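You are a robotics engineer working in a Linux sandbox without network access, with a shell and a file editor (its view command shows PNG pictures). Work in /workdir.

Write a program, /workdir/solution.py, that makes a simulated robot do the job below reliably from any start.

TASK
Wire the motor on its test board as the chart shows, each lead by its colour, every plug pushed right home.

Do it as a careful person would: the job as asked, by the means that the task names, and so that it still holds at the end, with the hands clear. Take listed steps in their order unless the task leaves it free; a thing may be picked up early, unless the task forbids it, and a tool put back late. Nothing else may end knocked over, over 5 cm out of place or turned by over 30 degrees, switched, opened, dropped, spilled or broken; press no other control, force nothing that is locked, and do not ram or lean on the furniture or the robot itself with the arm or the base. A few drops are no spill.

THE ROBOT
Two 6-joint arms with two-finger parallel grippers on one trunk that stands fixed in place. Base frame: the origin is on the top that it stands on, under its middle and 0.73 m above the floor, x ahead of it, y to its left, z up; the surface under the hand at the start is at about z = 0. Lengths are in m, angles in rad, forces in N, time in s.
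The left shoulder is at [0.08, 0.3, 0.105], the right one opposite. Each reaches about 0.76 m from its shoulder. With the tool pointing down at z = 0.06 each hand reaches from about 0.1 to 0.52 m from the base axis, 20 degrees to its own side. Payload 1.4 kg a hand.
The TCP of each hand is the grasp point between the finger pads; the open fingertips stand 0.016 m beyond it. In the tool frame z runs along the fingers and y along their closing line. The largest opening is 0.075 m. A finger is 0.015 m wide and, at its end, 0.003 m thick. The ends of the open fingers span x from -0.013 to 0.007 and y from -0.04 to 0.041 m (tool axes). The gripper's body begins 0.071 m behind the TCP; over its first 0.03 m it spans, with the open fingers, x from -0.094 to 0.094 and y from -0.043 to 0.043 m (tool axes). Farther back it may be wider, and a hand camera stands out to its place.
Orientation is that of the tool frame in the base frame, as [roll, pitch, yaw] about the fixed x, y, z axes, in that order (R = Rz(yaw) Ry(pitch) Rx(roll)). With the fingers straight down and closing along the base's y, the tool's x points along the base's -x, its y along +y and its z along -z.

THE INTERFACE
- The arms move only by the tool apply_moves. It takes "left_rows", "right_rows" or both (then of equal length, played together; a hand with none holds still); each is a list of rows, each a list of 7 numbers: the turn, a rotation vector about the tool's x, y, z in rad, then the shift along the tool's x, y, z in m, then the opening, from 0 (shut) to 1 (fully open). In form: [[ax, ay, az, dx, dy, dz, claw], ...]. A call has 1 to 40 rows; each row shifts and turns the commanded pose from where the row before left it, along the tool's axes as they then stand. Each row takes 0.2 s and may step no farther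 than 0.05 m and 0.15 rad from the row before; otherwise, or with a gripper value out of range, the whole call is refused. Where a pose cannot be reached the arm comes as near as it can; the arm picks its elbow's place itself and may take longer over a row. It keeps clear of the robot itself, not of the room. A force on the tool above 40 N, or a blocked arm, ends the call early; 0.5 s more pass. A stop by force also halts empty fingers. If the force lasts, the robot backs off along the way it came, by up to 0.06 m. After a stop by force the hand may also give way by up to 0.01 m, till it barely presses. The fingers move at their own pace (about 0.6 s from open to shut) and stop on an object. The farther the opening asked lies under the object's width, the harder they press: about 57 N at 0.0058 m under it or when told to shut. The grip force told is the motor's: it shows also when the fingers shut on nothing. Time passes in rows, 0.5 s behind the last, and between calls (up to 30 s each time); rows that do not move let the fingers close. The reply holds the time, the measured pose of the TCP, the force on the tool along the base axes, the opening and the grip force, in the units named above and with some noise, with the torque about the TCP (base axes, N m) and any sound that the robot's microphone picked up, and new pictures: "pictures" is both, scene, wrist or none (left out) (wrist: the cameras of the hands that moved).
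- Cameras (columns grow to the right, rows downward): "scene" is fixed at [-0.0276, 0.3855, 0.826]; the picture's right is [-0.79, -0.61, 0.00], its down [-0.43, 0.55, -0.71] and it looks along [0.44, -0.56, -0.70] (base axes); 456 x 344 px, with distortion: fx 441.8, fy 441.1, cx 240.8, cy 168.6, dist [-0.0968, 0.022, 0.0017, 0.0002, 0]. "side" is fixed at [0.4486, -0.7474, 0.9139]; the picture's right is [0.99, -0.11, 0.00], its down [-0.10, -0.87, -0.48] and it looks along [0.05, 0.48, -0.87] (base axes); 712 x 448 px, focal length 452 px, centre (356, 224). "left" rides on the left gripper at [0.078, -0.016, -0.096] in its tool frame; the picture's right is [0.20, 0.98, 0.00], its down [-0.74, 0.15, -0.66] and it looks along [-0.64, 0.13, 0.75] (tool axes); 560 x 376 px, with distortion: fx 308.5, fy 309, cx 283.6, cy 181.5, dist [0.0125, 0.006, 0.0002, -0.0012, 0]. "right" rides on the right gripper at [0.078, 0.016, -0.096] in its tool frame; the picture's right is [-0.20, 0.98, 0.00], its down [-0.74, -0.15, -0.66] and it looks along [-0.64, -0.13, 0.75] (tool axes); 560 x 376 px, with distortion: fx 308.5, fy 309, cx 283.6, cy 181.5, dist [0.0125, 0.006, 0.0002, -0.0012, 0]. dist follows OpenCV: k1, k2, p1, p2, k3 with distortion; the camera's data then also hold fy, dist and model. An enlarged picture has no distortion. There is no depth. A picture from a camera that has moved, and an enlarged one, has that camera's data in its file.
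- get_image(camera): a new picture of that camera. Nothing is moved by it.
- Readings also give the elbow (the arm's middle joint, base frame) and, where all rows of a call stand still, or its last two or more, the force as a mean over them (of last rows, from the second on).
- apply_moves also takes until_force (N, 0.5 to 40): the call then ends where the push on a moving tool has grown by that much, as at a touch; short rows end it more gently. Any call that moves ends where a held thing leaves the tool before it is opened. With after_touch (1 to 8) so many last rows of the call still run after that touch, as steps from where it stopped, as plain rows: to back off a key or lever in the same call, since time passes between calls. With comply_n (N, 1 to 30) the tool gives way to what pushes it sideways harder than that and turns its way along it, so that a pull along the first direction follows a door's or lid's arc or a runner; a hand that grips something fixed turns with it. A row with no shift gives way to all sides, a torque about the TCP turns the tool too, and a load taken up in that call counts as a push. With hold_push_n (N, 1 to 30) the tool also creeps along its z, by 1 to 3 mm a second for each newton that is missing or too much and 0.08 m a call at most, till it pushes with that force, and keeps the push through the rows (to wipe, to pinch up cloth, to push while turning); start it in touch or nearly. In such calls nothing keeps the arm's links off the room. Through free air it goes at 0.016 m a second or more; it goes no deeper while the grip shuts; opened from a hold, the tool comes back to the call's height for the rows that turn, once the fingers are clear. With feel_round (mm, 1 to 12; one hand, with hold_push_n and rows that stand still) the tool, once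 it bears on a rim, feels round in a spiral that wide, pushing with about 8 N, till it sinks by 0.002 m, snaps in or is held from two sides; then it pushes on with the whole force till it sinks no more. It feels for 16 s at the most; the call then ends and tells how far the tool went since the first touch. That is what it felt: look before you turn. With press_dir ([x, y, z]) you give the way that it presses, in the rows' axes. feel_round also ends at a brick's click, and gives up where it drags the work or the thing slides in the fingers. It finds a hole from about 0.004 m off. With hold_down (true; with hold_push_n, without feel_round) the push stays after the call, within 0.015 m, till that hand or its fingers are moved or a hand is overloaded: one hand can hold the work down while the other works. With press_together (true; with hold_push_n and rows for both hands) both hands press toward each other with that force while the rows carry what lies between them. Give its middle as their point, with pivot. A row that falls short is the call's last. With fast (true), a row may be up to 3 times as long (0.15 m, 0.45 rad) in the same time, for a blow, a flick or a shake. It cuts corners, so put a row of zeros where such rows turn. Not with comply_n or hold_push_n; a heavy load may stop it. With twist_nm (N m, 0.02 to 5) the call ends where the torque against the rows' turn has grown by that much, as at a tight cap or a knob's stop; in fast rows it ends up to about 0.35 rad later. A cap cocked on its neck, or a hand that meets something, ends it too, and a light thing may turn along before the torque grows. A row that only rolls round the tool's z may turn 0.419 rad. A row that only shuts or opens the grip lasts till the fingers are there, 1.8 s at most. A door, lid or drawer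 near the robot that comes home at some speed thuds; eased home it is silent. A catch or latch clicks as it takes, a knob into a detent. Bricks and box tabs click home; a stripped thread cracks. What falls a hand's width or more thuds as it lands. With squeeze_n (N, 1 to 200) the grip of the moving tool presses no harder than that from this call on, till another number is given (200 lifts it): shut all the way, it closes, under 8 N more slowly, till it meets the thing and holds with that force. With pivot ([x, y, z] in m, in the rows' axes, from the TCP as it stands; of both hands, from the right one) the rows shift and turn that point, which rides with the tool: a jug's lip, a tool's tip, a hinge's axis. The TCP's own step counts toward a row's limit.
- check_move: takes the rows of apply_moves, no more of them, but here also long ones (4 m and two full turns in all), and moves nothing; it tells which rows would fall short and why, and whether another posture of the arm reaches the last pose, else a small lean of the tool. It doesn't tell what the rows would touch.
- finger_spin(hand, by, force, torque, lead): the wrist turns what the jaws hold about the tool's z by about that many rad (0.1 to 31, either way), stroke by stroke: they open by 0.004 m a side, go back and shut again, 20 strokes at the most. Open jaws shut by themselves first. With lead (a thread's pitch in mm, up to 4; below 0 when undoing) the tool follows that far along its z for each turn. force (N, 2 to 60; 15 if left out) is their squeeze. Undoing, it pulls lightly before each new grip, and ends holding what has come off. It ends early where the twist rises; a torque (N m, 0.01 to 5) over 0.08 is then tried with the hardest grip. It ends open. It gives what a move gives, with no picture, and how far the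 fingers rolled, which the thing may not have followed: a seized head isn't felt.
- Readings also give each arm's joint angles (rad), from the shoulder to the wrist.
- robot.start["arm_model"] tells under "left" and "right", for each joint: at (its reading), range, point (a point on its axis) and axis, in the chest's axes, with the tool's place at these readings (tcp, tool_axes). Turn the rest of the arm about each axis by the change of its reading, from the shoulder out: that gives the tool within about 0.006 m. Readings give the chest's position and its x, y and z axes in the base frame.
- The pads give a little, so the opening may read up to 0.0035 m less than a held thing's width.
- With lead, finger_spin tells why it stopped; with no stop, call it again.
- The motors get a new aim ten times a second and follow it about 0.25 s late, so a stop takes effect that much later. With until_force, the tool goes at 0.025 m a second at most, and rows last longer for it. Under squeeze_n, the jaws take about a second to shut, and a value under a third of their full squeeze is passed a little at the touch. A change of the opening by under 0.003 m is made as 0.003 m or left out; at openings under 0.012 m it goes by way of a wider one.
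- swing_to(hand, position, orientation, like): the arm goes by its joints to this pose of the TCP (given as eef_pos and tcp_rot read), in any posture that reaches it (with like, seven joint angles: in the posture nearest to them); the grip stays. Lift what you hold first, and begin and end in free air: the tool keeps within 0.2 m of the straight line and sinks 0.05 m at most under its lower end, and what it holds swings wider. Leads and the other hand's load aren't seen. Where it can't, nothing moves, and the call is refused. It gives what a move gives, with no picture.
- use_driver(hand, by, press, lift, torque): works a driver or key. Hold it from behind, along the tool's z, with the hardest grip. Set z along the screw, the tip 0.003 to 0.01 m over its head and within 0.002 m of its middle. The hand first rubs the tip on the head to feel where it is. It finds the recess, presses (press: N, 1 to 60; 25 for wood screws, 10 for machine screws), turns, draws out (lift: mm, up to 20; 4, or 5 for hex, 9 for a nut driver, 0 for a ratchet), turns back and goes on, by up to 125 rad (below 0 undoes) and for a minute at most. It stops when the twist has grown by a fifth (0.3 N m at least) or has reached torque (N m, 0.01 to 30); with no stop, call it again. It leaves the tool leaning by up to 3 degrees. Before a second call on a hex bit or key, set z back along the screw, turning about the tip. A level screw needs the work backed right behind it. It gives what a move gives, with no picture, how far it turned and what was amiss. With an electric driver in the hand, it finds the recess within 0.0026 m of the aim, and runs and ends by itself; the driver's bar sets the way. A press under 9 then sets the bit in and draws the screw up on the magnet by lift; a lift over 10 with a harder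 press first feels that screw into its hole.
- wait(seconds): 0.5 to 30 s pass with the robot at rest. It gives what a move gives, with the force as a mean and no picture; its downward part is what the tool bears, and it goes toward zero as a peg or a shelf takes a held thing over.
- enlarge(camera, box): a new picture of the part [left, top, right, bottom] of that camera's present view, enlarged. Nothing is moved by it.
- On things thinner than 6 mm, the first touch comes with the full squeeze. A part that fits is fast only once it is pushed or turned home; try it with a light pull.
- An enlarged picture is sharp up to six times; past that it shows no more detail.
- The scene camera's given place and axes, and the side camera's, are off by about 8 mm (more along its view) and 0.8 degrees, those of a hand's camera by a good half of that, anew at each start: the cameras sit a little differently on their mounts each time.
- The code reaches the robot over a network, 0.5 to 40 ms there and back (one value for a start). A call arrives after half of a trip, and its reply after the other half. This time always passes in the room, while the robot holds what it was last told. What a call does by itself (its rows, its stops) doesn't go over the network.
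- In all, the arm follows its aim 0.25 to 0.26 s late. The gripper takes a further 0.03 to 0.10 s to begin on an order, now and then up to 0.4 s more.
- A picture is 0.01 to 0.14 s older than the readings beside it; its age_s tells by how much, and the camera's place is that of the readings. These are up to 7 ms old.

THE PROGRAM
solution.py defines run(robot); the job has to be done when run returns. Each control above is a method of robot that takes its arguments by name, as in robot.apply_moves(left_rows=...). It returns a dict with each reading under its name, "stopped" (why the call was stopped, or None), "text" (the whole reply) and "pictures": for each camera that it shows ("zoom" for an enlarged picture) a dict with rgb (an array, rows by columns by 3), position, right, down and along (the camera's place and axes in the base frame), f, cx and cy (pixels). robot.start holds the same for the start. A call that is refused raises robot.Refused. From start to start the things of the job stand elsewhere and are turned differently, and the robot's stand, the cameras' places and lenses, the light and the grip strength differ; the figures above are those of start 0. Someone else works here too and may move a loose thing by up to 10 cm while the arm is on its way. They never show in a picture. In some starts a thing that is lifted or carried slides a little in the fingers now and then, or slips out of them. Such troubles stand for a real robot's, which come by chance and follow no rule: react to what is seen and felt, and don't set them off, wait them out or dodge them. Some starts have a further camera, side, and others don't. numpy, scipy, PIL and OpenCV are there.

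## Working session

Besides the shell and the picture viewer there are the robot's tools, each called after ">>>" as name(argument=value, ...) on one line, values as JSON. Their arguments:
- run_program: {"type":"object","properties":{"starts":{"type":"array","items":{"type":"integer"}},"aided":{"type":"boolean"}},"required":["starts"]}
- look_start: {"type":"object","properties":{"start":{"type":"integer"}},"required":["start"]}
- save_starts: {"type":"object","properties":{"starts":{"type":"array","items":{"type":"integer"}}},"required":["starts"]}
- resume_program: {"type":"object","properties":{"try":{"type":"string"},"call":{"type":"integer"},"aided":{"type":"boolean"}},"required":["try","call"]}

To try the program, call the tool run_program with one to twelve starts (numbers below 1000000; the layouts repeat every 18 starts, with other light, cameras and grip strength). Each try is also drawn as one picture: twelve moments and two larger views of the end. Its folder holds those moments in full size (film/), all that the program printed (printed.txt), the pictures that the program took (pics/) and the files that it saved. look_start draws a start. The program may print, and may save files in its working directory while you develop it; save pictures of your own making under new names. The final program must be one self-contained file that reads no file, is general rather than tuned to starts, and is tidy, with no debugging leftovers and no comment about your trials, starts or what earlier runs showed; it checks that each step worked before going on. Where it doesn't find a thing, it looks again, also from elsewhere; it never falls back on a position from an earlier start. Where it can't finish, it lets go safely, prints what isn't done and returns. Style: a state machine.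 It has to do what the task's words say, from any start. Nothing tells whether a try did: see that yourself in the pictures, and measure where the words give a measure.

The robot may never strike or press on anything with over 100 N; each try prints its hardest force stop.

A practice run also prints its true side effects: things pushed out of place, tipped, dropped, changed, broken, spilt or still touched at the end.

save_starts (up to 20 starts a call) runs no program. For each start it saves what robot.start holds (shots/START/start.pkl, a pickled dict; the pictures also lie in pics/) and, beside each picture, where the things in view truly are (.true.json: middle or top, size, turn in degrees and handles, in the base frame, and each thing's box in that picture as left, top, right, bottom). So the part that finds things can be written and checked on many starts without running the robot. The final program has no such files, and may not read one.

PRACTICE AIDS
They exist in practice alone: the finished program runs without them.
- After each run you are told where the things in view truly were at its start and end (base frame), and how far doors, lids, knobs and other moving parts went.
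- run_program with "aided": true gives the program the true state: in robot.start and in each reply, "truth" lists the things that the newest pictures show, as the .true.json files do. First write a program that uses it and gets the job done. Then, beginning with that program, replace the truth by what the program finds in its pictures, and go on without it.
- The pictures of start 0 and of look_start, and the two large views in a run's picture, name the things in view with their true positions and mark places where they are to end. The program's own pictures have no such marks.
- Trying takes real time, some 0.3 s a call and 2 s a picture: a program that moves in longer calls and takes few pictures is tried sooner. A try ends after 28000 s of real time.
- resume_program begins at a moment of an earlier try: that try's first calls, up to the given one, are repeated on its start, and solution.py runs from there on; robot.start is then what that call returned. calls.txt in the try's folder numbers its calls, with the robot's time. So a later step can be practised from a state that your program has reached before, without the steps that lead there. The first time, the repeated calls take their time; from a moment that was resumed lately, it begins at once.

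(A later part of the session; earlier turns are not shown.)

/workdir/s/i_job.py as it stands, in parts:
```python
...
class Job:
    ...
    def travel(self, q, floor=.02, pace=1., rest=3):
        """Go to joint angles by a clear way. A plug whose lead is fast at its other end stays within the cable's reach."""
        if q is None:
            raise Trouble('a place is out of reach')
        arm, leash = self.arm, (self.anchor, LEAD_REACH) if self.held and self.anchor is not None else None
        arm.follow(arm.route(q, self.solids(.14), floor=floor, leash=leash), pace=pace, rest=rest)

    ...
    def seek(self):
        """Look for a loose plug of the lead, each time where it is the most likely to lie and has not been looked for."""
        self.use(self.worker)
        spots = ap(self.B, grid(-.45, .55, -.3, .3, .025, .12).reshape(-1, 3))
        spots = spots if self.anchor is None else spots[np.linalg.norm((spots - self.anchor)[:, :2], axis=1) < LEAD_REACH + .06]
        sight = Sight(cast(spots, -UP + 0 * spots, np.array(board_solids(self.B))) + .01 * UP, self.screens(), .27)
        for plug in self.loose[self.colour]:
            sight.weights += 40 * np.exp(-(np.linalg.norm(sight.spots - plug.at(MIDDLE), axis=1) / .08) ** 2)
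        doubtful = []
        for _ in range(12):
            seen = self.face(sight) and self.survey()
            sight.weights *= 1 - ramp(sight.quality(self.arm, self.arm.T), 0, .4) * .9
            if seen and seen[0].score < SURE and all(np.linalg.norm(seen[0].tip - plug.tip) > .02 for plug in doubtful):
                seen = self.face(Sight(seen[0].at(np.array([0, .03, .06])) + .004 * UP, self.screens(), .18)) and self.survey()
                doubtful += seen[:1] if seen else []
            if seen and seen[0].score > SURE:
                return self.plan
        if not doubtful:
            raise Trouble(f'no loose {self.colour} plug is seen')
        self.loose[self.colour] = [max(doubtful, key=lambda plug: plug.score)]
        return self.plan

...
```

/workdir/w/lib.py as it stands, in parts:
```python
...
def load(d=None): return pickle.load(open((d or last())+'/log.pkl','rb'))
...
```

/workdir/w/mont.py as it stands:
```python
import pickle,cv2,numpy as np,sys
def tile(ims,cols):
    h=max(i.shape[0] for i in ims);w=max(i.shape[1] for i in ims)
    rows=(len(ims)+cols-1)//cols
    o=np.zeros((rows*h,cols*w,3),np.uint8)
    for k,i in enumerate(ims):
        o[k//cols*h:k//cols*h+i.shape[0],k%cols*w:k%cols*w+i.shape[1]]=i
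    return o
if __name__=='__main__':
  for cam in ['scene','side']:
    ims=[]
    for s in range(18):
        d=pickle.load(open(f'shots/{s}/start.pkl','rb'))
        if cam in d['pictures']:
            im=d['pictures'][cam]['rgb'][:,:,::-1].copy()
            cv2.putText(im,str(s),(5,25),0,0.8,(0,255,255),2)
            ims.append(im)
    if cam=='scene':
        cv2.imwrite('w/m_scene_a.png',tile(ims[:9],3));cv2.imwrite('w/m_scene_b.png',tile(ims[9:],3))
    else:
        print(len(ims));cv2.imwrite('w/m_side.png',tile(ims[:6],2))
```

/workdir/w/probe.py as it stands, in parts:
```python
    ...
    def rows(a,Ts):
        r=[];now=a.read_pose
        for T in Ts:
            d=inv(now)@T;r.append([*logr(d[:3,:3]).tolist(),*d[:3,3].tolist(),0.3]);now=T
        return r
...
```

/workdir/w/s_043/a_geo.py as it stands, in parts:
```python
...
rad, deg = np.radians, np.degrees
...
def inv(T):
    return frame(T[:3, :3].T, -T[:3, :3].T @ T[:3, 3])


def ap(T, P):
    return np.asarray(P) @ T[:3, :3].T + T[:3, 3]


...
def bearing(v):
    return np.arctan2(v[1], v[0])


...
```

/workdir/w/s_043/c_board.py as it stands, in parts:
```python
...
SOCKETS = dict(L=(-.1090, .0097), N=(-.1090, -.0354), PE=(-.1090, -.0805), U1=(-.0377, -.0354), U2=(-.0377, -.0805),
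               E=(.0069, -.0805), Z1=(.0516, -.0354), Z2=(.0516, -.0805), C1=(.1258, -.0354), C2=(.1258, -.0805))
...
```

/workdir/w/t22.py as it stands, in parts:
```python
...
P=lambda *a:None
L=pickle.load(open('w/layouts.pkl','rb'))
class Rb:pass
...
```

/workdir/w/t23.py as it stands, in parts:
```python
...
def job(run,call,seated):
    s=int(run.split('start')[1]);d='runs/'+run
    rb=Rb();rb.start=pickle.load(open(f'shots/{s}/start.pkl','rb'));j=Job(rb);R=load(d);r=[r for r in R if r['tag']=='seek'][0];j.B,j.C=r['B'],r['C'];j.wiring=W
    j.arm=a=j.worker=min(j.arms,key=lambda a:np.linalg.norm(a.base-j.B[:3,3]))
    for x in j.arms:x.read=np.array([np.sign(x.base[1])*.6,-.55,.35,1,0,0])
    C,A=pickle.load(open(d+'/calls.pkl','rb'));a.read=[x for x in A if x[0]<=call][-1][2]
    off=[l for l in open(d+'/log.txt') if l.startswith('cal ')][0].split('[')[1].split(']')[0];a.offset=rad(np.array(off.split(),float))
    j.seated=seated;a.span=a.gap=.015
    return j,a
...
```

View /workdir/w/b.png

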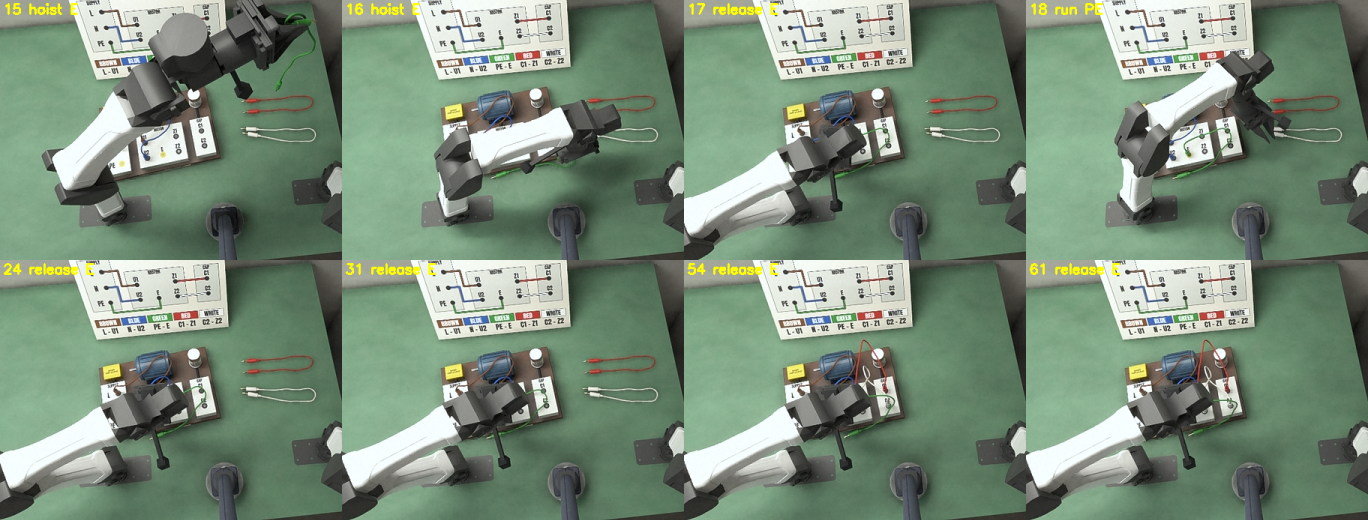

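View /workdir/w/a.png

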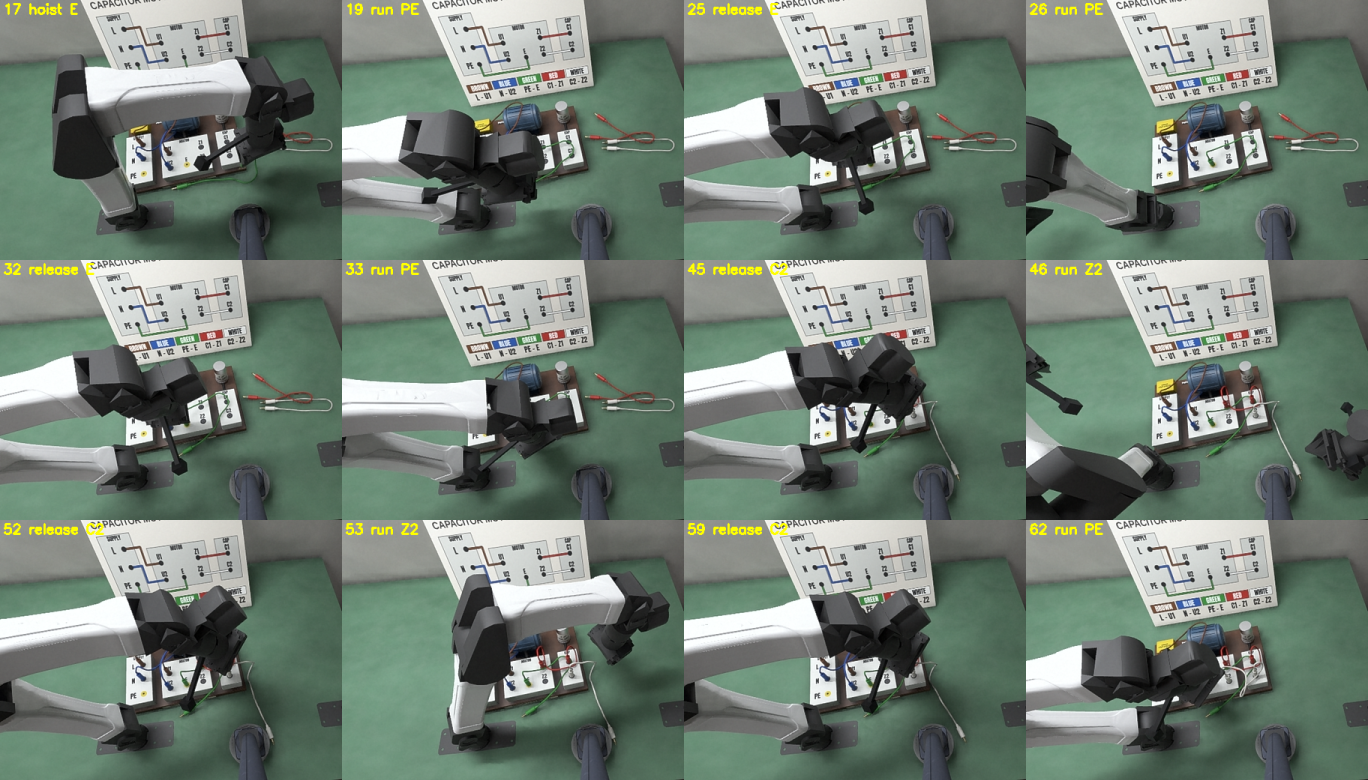

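```bash
cd /workdir/w; cat > t25.py <<'E'
import glob,re,pickle,sys,numpy as np
exec(open('lib.py').read())
L=pickle.load(open('layouts.pkl','rb'));rows=[]
for d in sorted(sum((glob.glob(f'../runs/{r}*') for r in sys.argv[1:]),[])):
    s=int(d.split('start')[1]);B=L[s%18][0];base=min((ap(inv(B),[.06,y,0]) for y in(.3,-.3)),key=np.linalg.norm)
    try:T=open(d+'/log.txt').read().split('\n')
    except:continue
    spot=None
    for l in T:
        w=l.replace('[',' ').replace(']',' ').split()
        if l.startswith('hoist'):sock=w[2]
        if l.startswith('  spot'):spot=np.array(w[1:3],float)
        if spot is not None and (l.startswith('  plan ') or 'out of reach' in l or 'no loose' in l):
            if l.startswith('  plan '):
                p=np.array(w[2:4],float);h=np.array(SOCKETS[sock]);rows.append((sock,s,f'spot {spot} at {p} dist {np.linalg.norm(p-h):.2f} dir {w[5]} line {deg(bearing(p-h)):.0f} way {w[7]} cost {w[-1]} {d[8:11]}'))
            else:rows.append((sock,s,f'spot {spot} {l[8:40]} {d[8:11]}'))
            spot=None
for r in sorted(set(rows)):print(*r)
E
python3 t25.py 040 042 043 | cut -c1-130
```

```text
C1 1 spot [ 0.3 -0.2] at [ 0.357 -0.03 ] dist 0.23 dir -4 line 1 way -1 cost 56 043
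C1 1 spot [0.32 0.06] at [0.283 0.056] dist 0.18 dir 49 line 30 way -1 cost 46 040
C1 1 spot [0.32 0.06] at [0.288 0.04 ] dist 0.18 dir 33 line 25 way -1 cost 46 042
C1 2 spot [ 0.32 -0.12] at [ 0.325 -0.065] dist 0.20 dir 60 line -8 way 1 cost 28 040
C1 2 spot [ 0.34 -0.04] at [0.365 0.003] dist 0.24 dir 14 line 9 way -1 cost 71 040
C1 3 spot [ 0.32 -0.12] at [ 0.262 -0.11 ] dist 0.16 dir -47 line -29 way 1 cost 0 040
C1 4 spot [0.34 0.  ] at [0.306 0.104] dist 0.23 dir 39 line 38 way -1 cost 68 040
C1 5 spot [ 0.32 -0.12] at [ 0.253 -0.191] dist 0.20 dir -58 line -51 way 1 cost 0 042
C1 7 spot [0.3 0.1] at [0.423 0.005] dist 0.30 dir 0 line 8 way -1 cost 71 040
C1 8 spot [ 0.28 -0.12] at [ 0.119 -0.19 ] dist 0.15 dir -124 line -93 way 1 cost 35 040
C1 10 spot [0.3  0.08] at [0.258 0.15 ] dist 0.23 dir 60 line 55 way -1 cost 56 040
C1 10 spot [0.32 0.08] at [0.243 0.122] dist 0.20 dir 62 line 53 way -1 cost 46 043
C1 11 spot [ 0.3  -0.18] at [ 0.058 -0.177] dist 0.16 dir -134 line -116 way 1 cost 4 043
C1 11 spot [ 0.34 -0.06] at [ 0.271 -0.133] dist 0.17 dir -46 line -34 way 1 cost 7 042
C1 11 spot [0.28 0.1 ] at [0.2   0.168] dist 0.22 dir 78 line 70 way -1 cost 295 040
C1 11 spot [0.28 0.1 ] at [0.209 0.114] dist 0.17 dir 70 line 61 way -1 cost 49 040
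C1 12 spot [ 0.34 -0.06] at [ 0.238 -0.111] dist 0.14 dir -151 line -34 way 1 cost 7 040
C1 12 spot [ 0.34 -0.06] at [ 0.279 -0.158] dist 0.20 dir -51 line -39 way 1 cost 0 042
C1 13 spot [0.3 0.1] at [0.262 0.097] dist 0.19 dir 58 line 44 way -1 cost 64 040
C1 14 spot [ 0.3  -0.12] at [0.186 0.093] dist 0.14 dir 97 line 65 way 1 cost 188 040
C1 17 spot [ 0.28 -0.2 ] at [ 0.248 -0.122] dist 0.15 dir -37 line -35 way 1 cost 14 043
C2 1 spot [ 0.3  -0.22] at [ 0.294 -0.19 ] dist 0.20 dir -43 line -33 way 1 cost 28 043
C2 1 spot [ 0.34 -0.02] at [ 0.34  -0.076] dist 0.21 dir 2 line 1 way -1 cost 46 040
C2 1 spot [ 0.34 -0.04] at [ 0.32  -0.029] dist 0.20 dir 11 line 15 way -1 cost 46 042
C2 2 spot [ 0.34 -0.06] at [ 0.344 -0.159] dist 0.23 dir -26 line -20 way -1 cost 49 040
C2 3 spot [ 0.34 -0.12] at [ 0.287 -0.143] dist 0.17 dir -45 line -21 way 1 cost 0 040
C2 5 spot [ 0.34 -0.12] at [ 0.278 -0.203] dist 0.20 dir -51 line -39 way 1 cost 0 042
C2 7 spot [ 0.34 -0.12] at [ 0.258 -0.166] dist 0.16 dir -55 line -33 way 1 cost 0 040
C2 8 spot [ 0.34 -0.06] at [0.276 0.07 ] dist 0.21 dir 62 line 45 way -1 cost 71 040
C2 10 spot [ 0.28 -0.24] at [ 0.094 -0.202] dist 0.13 dir -122 line -105 way 1 cost 101 043
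C2 10 spot [ 0.34 -0.02] at [0.286 0.004] dist 0.18 dir 20 line 28 way -1 cost 42 040
C2 11 spot [ 0.32 -0.14] at [ 0.271 -0.193] dist 0.18 dir -68 line -38 way 1 cost 0 043
C2 11 spot [ 0.34 -0.04] at [0.33  0.069] dist 0.25 dir 48 line 36 way -1 cost 68 040
C2 11 spot [ 0.34 -0.06] at [0.288 0.037] dist 0.20 dir 44 line 36 way -1 cost 47 042
C2 12 spot [ 0.32 -0.12] at [ 0.228 -0.184] dist 0.15 dir 161 line -45 way 1 cost 4 040
C2 12 spot [ 0.34 -0.06] at [ 0.256 -0.09 ] dist 0.13 dir -41 line -4 way 1 cost 0 042
C2 13 spot [0.34 0.  ] at [0.315 0.088] dist 0.25 dir 52 line 42 way -1 cost 74 040
C2 14 spot [0.32 0.  ] at [0.301 0.11 ] dist 0.26 dir 57 line 47 way -1 cost 56 040
C2 17 spot [ 0.28 -0.24] at [ 0.203 -0.244] dist 0.18 dir -79 line -65 way -1 cost 428 043
C2 17 spot [ 0.28 -0.24] at [ 0.218 -0.253] dist 0.20 dir -77 line -62 way 1 cost 64 043
C2 17 spot [ 0.28 -0.24] the white plug is out of reach 043
E 1 spot [ 0.24 -0.18] at [ 0.066 -0.209] dist 0.14 dir -109 line -65 way 1 cost 0 043
E 1 spot [ 0.24 -0.18] at [ 0.18  -0.131] dist 0.18 dir -129 line -16 way 1 cost 108 043
E 1 spot [ 0.28 -0.12] at [ 0.237 -0.123] dist 0.23 dir -23 line -10 way -1 cost 52 042
E 1 spot [ 0.28 -0.12] the green plug is out of reach 042
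E 1 spot [ 0.3  -0.12] at [ 0.228 -0.094] dist 0.22 dir 39 line -3 way -1 cost 35 042
E 5 spot [ 0.28 -0.12] at [ 0.165 -0.166] dist 0.18 dir -24 line -28 way 1 cost 21 042
E 10 spot [ 0.24 -0.16] at [0.292 0.002] dist 0.30 dir 171 line 16 way 1 cost 10 043
E 10 spot [ 0.24 -0.16] the green plug is out of reach 043
E 11 spot [ 0.24 -0.16] at [ 0.052 -0.244] dist 0.17 dir -98 line -75 way 1 cost 0 043
E 11 spot [ 0.28 -0.12] at [ 0.153 -0.207] dist 0.19 dir -48 line -41 way 1 cost 103 042
E 12 spot [ 0.28 -0.12] at [ 0.149 -0.208] dist 0.19 dir -45 line -42 way 1 cost 0 042
E 17 spot [ 0.24 -0.16] at [-0.004 -0.135] dist 0.06 dir -159 line -101 way 1 cost 217 043
E 17 spot [ 0.24 -0.16] no loose green plug is seen 043
E 17 spot [ 0.24 -0.16] the green plug is out of reach 043
L 1 spot [-0.34  0.06] at [-0.337 -0.031] dist 0.23 dir -57 line -170 way 1 cost 0 040
L 2 spot [-0.34  0.08] at [-0.246 -0.   ] dist 0.14 dir -67 line -176 way 1 cost 0 040
L 3 spot [-0.32  0.02] at [-0.303 -0.018] dist 0.20 dir -137 line -172 way 1 cost 0 040
L 4 spot [-0.34  0.  ] at [ 0.08  -0.113] dist 0.23 dir 2 line -33 way 1 cost 157 040
L 4 spot [-0.34  0.  ] at [-0.24   0.046] dist 0.14 dir -47 line 165 way 1 cost 0 040
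L 5 spot [-0.32  0.04] at [-0.285  0.032] dist 0.18 dir -160 line 173 way 1 cost 0 040
L 7 spot [-0.32  0.04] at [-0.315 -0.002] dist 0.21 dir -144 line -177 way 1 cost 0 040
L 8 spot [-0.34  0.1 ] at [-0.257 -0.023] dist 0.15 dir -122 line -168 way 1 cost 0 040
L 10 spot [-0.34  0.08] at [-0.347 -0.018] dist 0.24 dir -67 line -173 way 1 cost 0 040
L 11 spot [-0.34  0.06] at [-0.332 -0.027] dist 0.23 dir -71 line -171 way 1 cost 0 040
L 12 spot [-0.34  0.  ] at [-0.31   0.001] dist 0.20 dir -143 line -178 way 1 cost 0 040
L 13 spot [-0.34  0.04] at [-0.241  0.012] dist 0.13 dir -69 line 179 way 1 cost 26 040
L 13 spot [-0.34  0.04] at [-0.253  0.042] dist 0.15 dir -90 line 167 way 1 cost 12 040
L 13 spot [-0.34  0.04] no loose brown plug is seen 040
L 14 spot [-0.34  0.02] at [-0.272  0.013] dist 0.16 dir -147 line 179 way 1 cost 0 040
N 1 spot [-0.34  0.04] at [-0.291  0.059] dist 0.21 dir 158 line 153 way 1 cost 14 040
N 2 spot [-0.34  0.08] at [-0.272  0.089] dist 0.21 dir 151 line 143 way 1 cost 21 040
N 3 spot [-0.3   0.02] at [-0.292 -0.029] dist 0.18 dir -153 line 178 way 1 cost 0 040
N 4 spot [-0.34  0.  ] at [-0.308  0.052] dist 0.22 dir 155 line 156 way -1 cost 35 040
N 5 spot [-0.3   0.04] at [-0.304  0.01 ] dist 0.20 dir -126 line 167 way 1 cost 0 040
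N 5 spot [-0.3   0.04] at [-0.318  0.014] dist 0.21 dir -160 line 167 way 1 cost 0 040
N 7 spot [-0.3   0.04] at [-0.239  0.106] dist 0.19 dir 126 line 133 way -1 cost 38 040
N 8 spot [-0.34  0.1 ] at [-0.33   0.046] dist 0.24 dir 174 line 160 way 1 cost 0 040
N 10 spot [-0.34  0.08] at [-0.282  0.165] dist 0.26 dir 126 line 131 way -1 cost 35 040
N 11 spot [-0.34  0.06] at [-0.271  0.117] dist 0.22 dir 152 line 137 way 1 cost 37 040
N 12 spot [-0.34  0.  ] at [-0.346 -0.006] dist 0.24 dir 160 line 173 way 1 cost 31 040
N 13 spot [-0.34  0.04] at [-0.334 -0.012] dist 0.23 dir -173 line 174 way 1 cost 0 040
N 14 spot [-0.34  0.02] at [-0.338  0.016] dist 0.23 dir -151 line 167 way 1 cost 0 040
PE 1 spot [-0.34  0.04] at [-0.237  0.062] dist 0.19 dir -103 line 132 way 1 cost 0 040
PE 1 spot [-0.34  0.04] at [-0.252  0.062] dist 0.20 dir -36 line 135 way 1 cost 0 040
PE 2 spot [-0.34  0.08] at [-0.231  0.016] dist 0.16 dir 12 line 142 way 1 cost 0 040
PE 2 spot [-0.34  0.08] at [-0.244  0.005] dist 0.16 dir -56 line 148 way 1 cost 19 040
PE 3 spot [-0.3   0.02] at [-0.279 -0.009] dist 0.18 dir -169 line 157 way 1 cost 0 040
PE 4 spot [-0.34  0.  ] at [-0.237  0.041] dist 0.18 dir -32 line 136 way 1 cost 0 040
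PE 5 spot [-0.28  0.04] at [-0.221 -0.016] dist 0.13 dir -51 line 150 way 1 cost 45 040
PE 7 spot [-0.3   0.02] at [-0.304 -0.048] dist 0.20 dir -160 line 171 way 1 cost 0 040
PE 8 spot [ 0.28 -0.12] at [ 0.212 -0.028] dist 0.33 dir 156 line 9 way 1 cost 16 040
PE 8 spot [-0.34  0.1 ] at [-0.324  0.063] dist 0.26 dir 160 line 146 way 1 cost 14 040
PE 10 spot [-0.34  0.08] at [-0.341 -0.023] dist 0.24 dir -69 line 166 way 1 cost 0 040
PE 11 spot [-0.34  0.06] at [-0.229  0.023] dist 0.16 dir -44 line 139 way 1 cost 0 040
PE 11 spot [-0.34 -0.06] at [-0.265  0.01 ] dist 0.18 dir -84 line 150 way 1 cost 0 040
PE 12 spot [ 0.28 -0.1 ] at [ 0.201 -0.163] dist 0.32 dir -79 line -15 way 1 cost 5 040
PE 12 spot [-0.28  0.1 ] at [-0.255 -0.009] dist 0.16 dir -71 line 154 way 1 cost 0 040
PE 13 spot [-0.36  0.02] at [-0.512  0.014] dist 0.41 dir -164 line 167 way 1 cost 14 040
PE 14 spot [ 0.28 -0.1 ] at [ 0.242 -0.017] dist 0.36 dir -120 line 10 way 1 cost 0 040
PE 14 spot [-0.34  0.02] at [-0.287  0.015] dist 0.20 dir 169 line 152 way 1 cost 18 040
PE 14 spot [-0.34  0.02] at [-0.306  0.044] dist 0.23 dir -122 line 148 way 1 cost 0 040
U1 1 spot [-0.3   0.06] at [-0.278 -0.011] dist 0.24 dir -175 line 174 way 1 cost 0 043
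U1 1 spot [-0.34  0.04] at [-0.253  0.002] dist 0.22 dir 163 line 170 way 1 cost 18 042
U1 5 spot [-0.28  0.04] no loose brown plug is seen 042
U1 10 spot [-0.3   0.06] at [-0.243  0.038] dist 0.22 dir -178 line 160 way 1 cost 4 043
U1 11 spot [-0.3   0.06] at [-0.27   0.014] dist 0.24 dir 170 line 168 way 1 cost 4 043
U1 11 spot [-0.34  0.06] at [-0.263  0.004] dist 0.23 dir 172 line 170 way 1 cost 0 042
U1 12 spot [-0.34  0.  ] no loose brown plug is seen 042
U1 17 spot [-0.3   0.06] at [-0.248  0.039] dist 0.22 dir -172 line 161 way 1 cost 4 043
U2 1 spot [-0.3   0.02] at [-0.233  0.058] dist 0.24 dir 123 line 145 way -1 cost 35 043
U2 1 spot [-0.34  0.04] at [-0.219  0.057] dist 0.23 dir 117 line 143 way -1 cost 35 042
U2 5 spot [-0.28  0.04] at [-0.263 -0.071] dist 0.23 dir -174 line 178 way 1 cost 8 042
U2 10 spot [-0.32  0.1 ] at [-0.254  0.015] dist 0.24 dir 164 line 156 way 1 cost 18 043
U2 11 spot [-0.3   0.04] at [-0.238 -0.023] dist 0.21 dir 177 line 164 way 1 cost 4 043
U2 11 spot [-0.34  0.06] at [-0.198  0.08 ] dist 0.23 dir 110 line 135 way -1 cost 53 042
U2 12 spot [-0.34  0.  ] at [-0.314 -0.047] dist 0.28 dir 167 line 173 way 1 cost 14 042
U2 17 spot [-0.32  0.08] at [-0.218 -0.077] dist 0.18 dir -154 line 179 way 1 cost 10 043
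```

```bash
cd /workdir; ls s w | head -100; wc -l s/*; cat w/mk.sh; cat w/o.py
```

```text
s:
a_geo.py
b_view.py
c_board.py
d_room.py
e_arm.py
f_calib.py
g_plugs.py
h_plans.py
i_job.py

w:
a.png
b.png
b2.py
ba.py
base.py
c.py
c1.py
c2.py
dev.py
e.py
e1.py
e2.py
e3.py
e4.py
ed.py
ed2.py
ex.py
ex2.py
f.py
g.py
g_old.py
guard.pkl
h_old.py
i_old.py
k1.py
k2.py
k3.py
k4.py
kin.py
l.sh
last.sh
lay.py
layouts.pkl
lib.py
m_scene_a.png
m_scene_b.png
m_side.png
mk.sh
mk2.sh
model.py
mont.py
o.py
odd.py
probe.py
res.pkl
s_039
s_040
s_042
s_043
s_ctx5
sol_039.py
sol_042.py
sol_043.py
t.py
t1.py
t10.py
t11.py
t12.py
t13.py
t14.py
t15.py
t16.py
t17.py
t18.py
t19.py
t2.py
t20.py
t21.py
t22.py
t23.py
t24.py
t25.py
t3.py
t4.py
t5.py
t6.py
t7.py
t8.py
t9.py
vis.py
vis2.py
x1.py
x1.txt
x2.py
x2.txt
x3.py
x4.py
x5.py
   113 s/a_geo.py
    75 s/b_view.py
   144 s/c_board.py
    55 s/d_room.py
   295 s/e_arm.py
   102 s/f_calib.py
   218 s/g_plugs.py
   175 s/h_plans.py
   788 s/i_job.py
  1965 total
#!/bin/bash
cd /workdir; cat s/*.py w/dev.py "$@" > solution.py
STOP=25;LIMIT=2600
```

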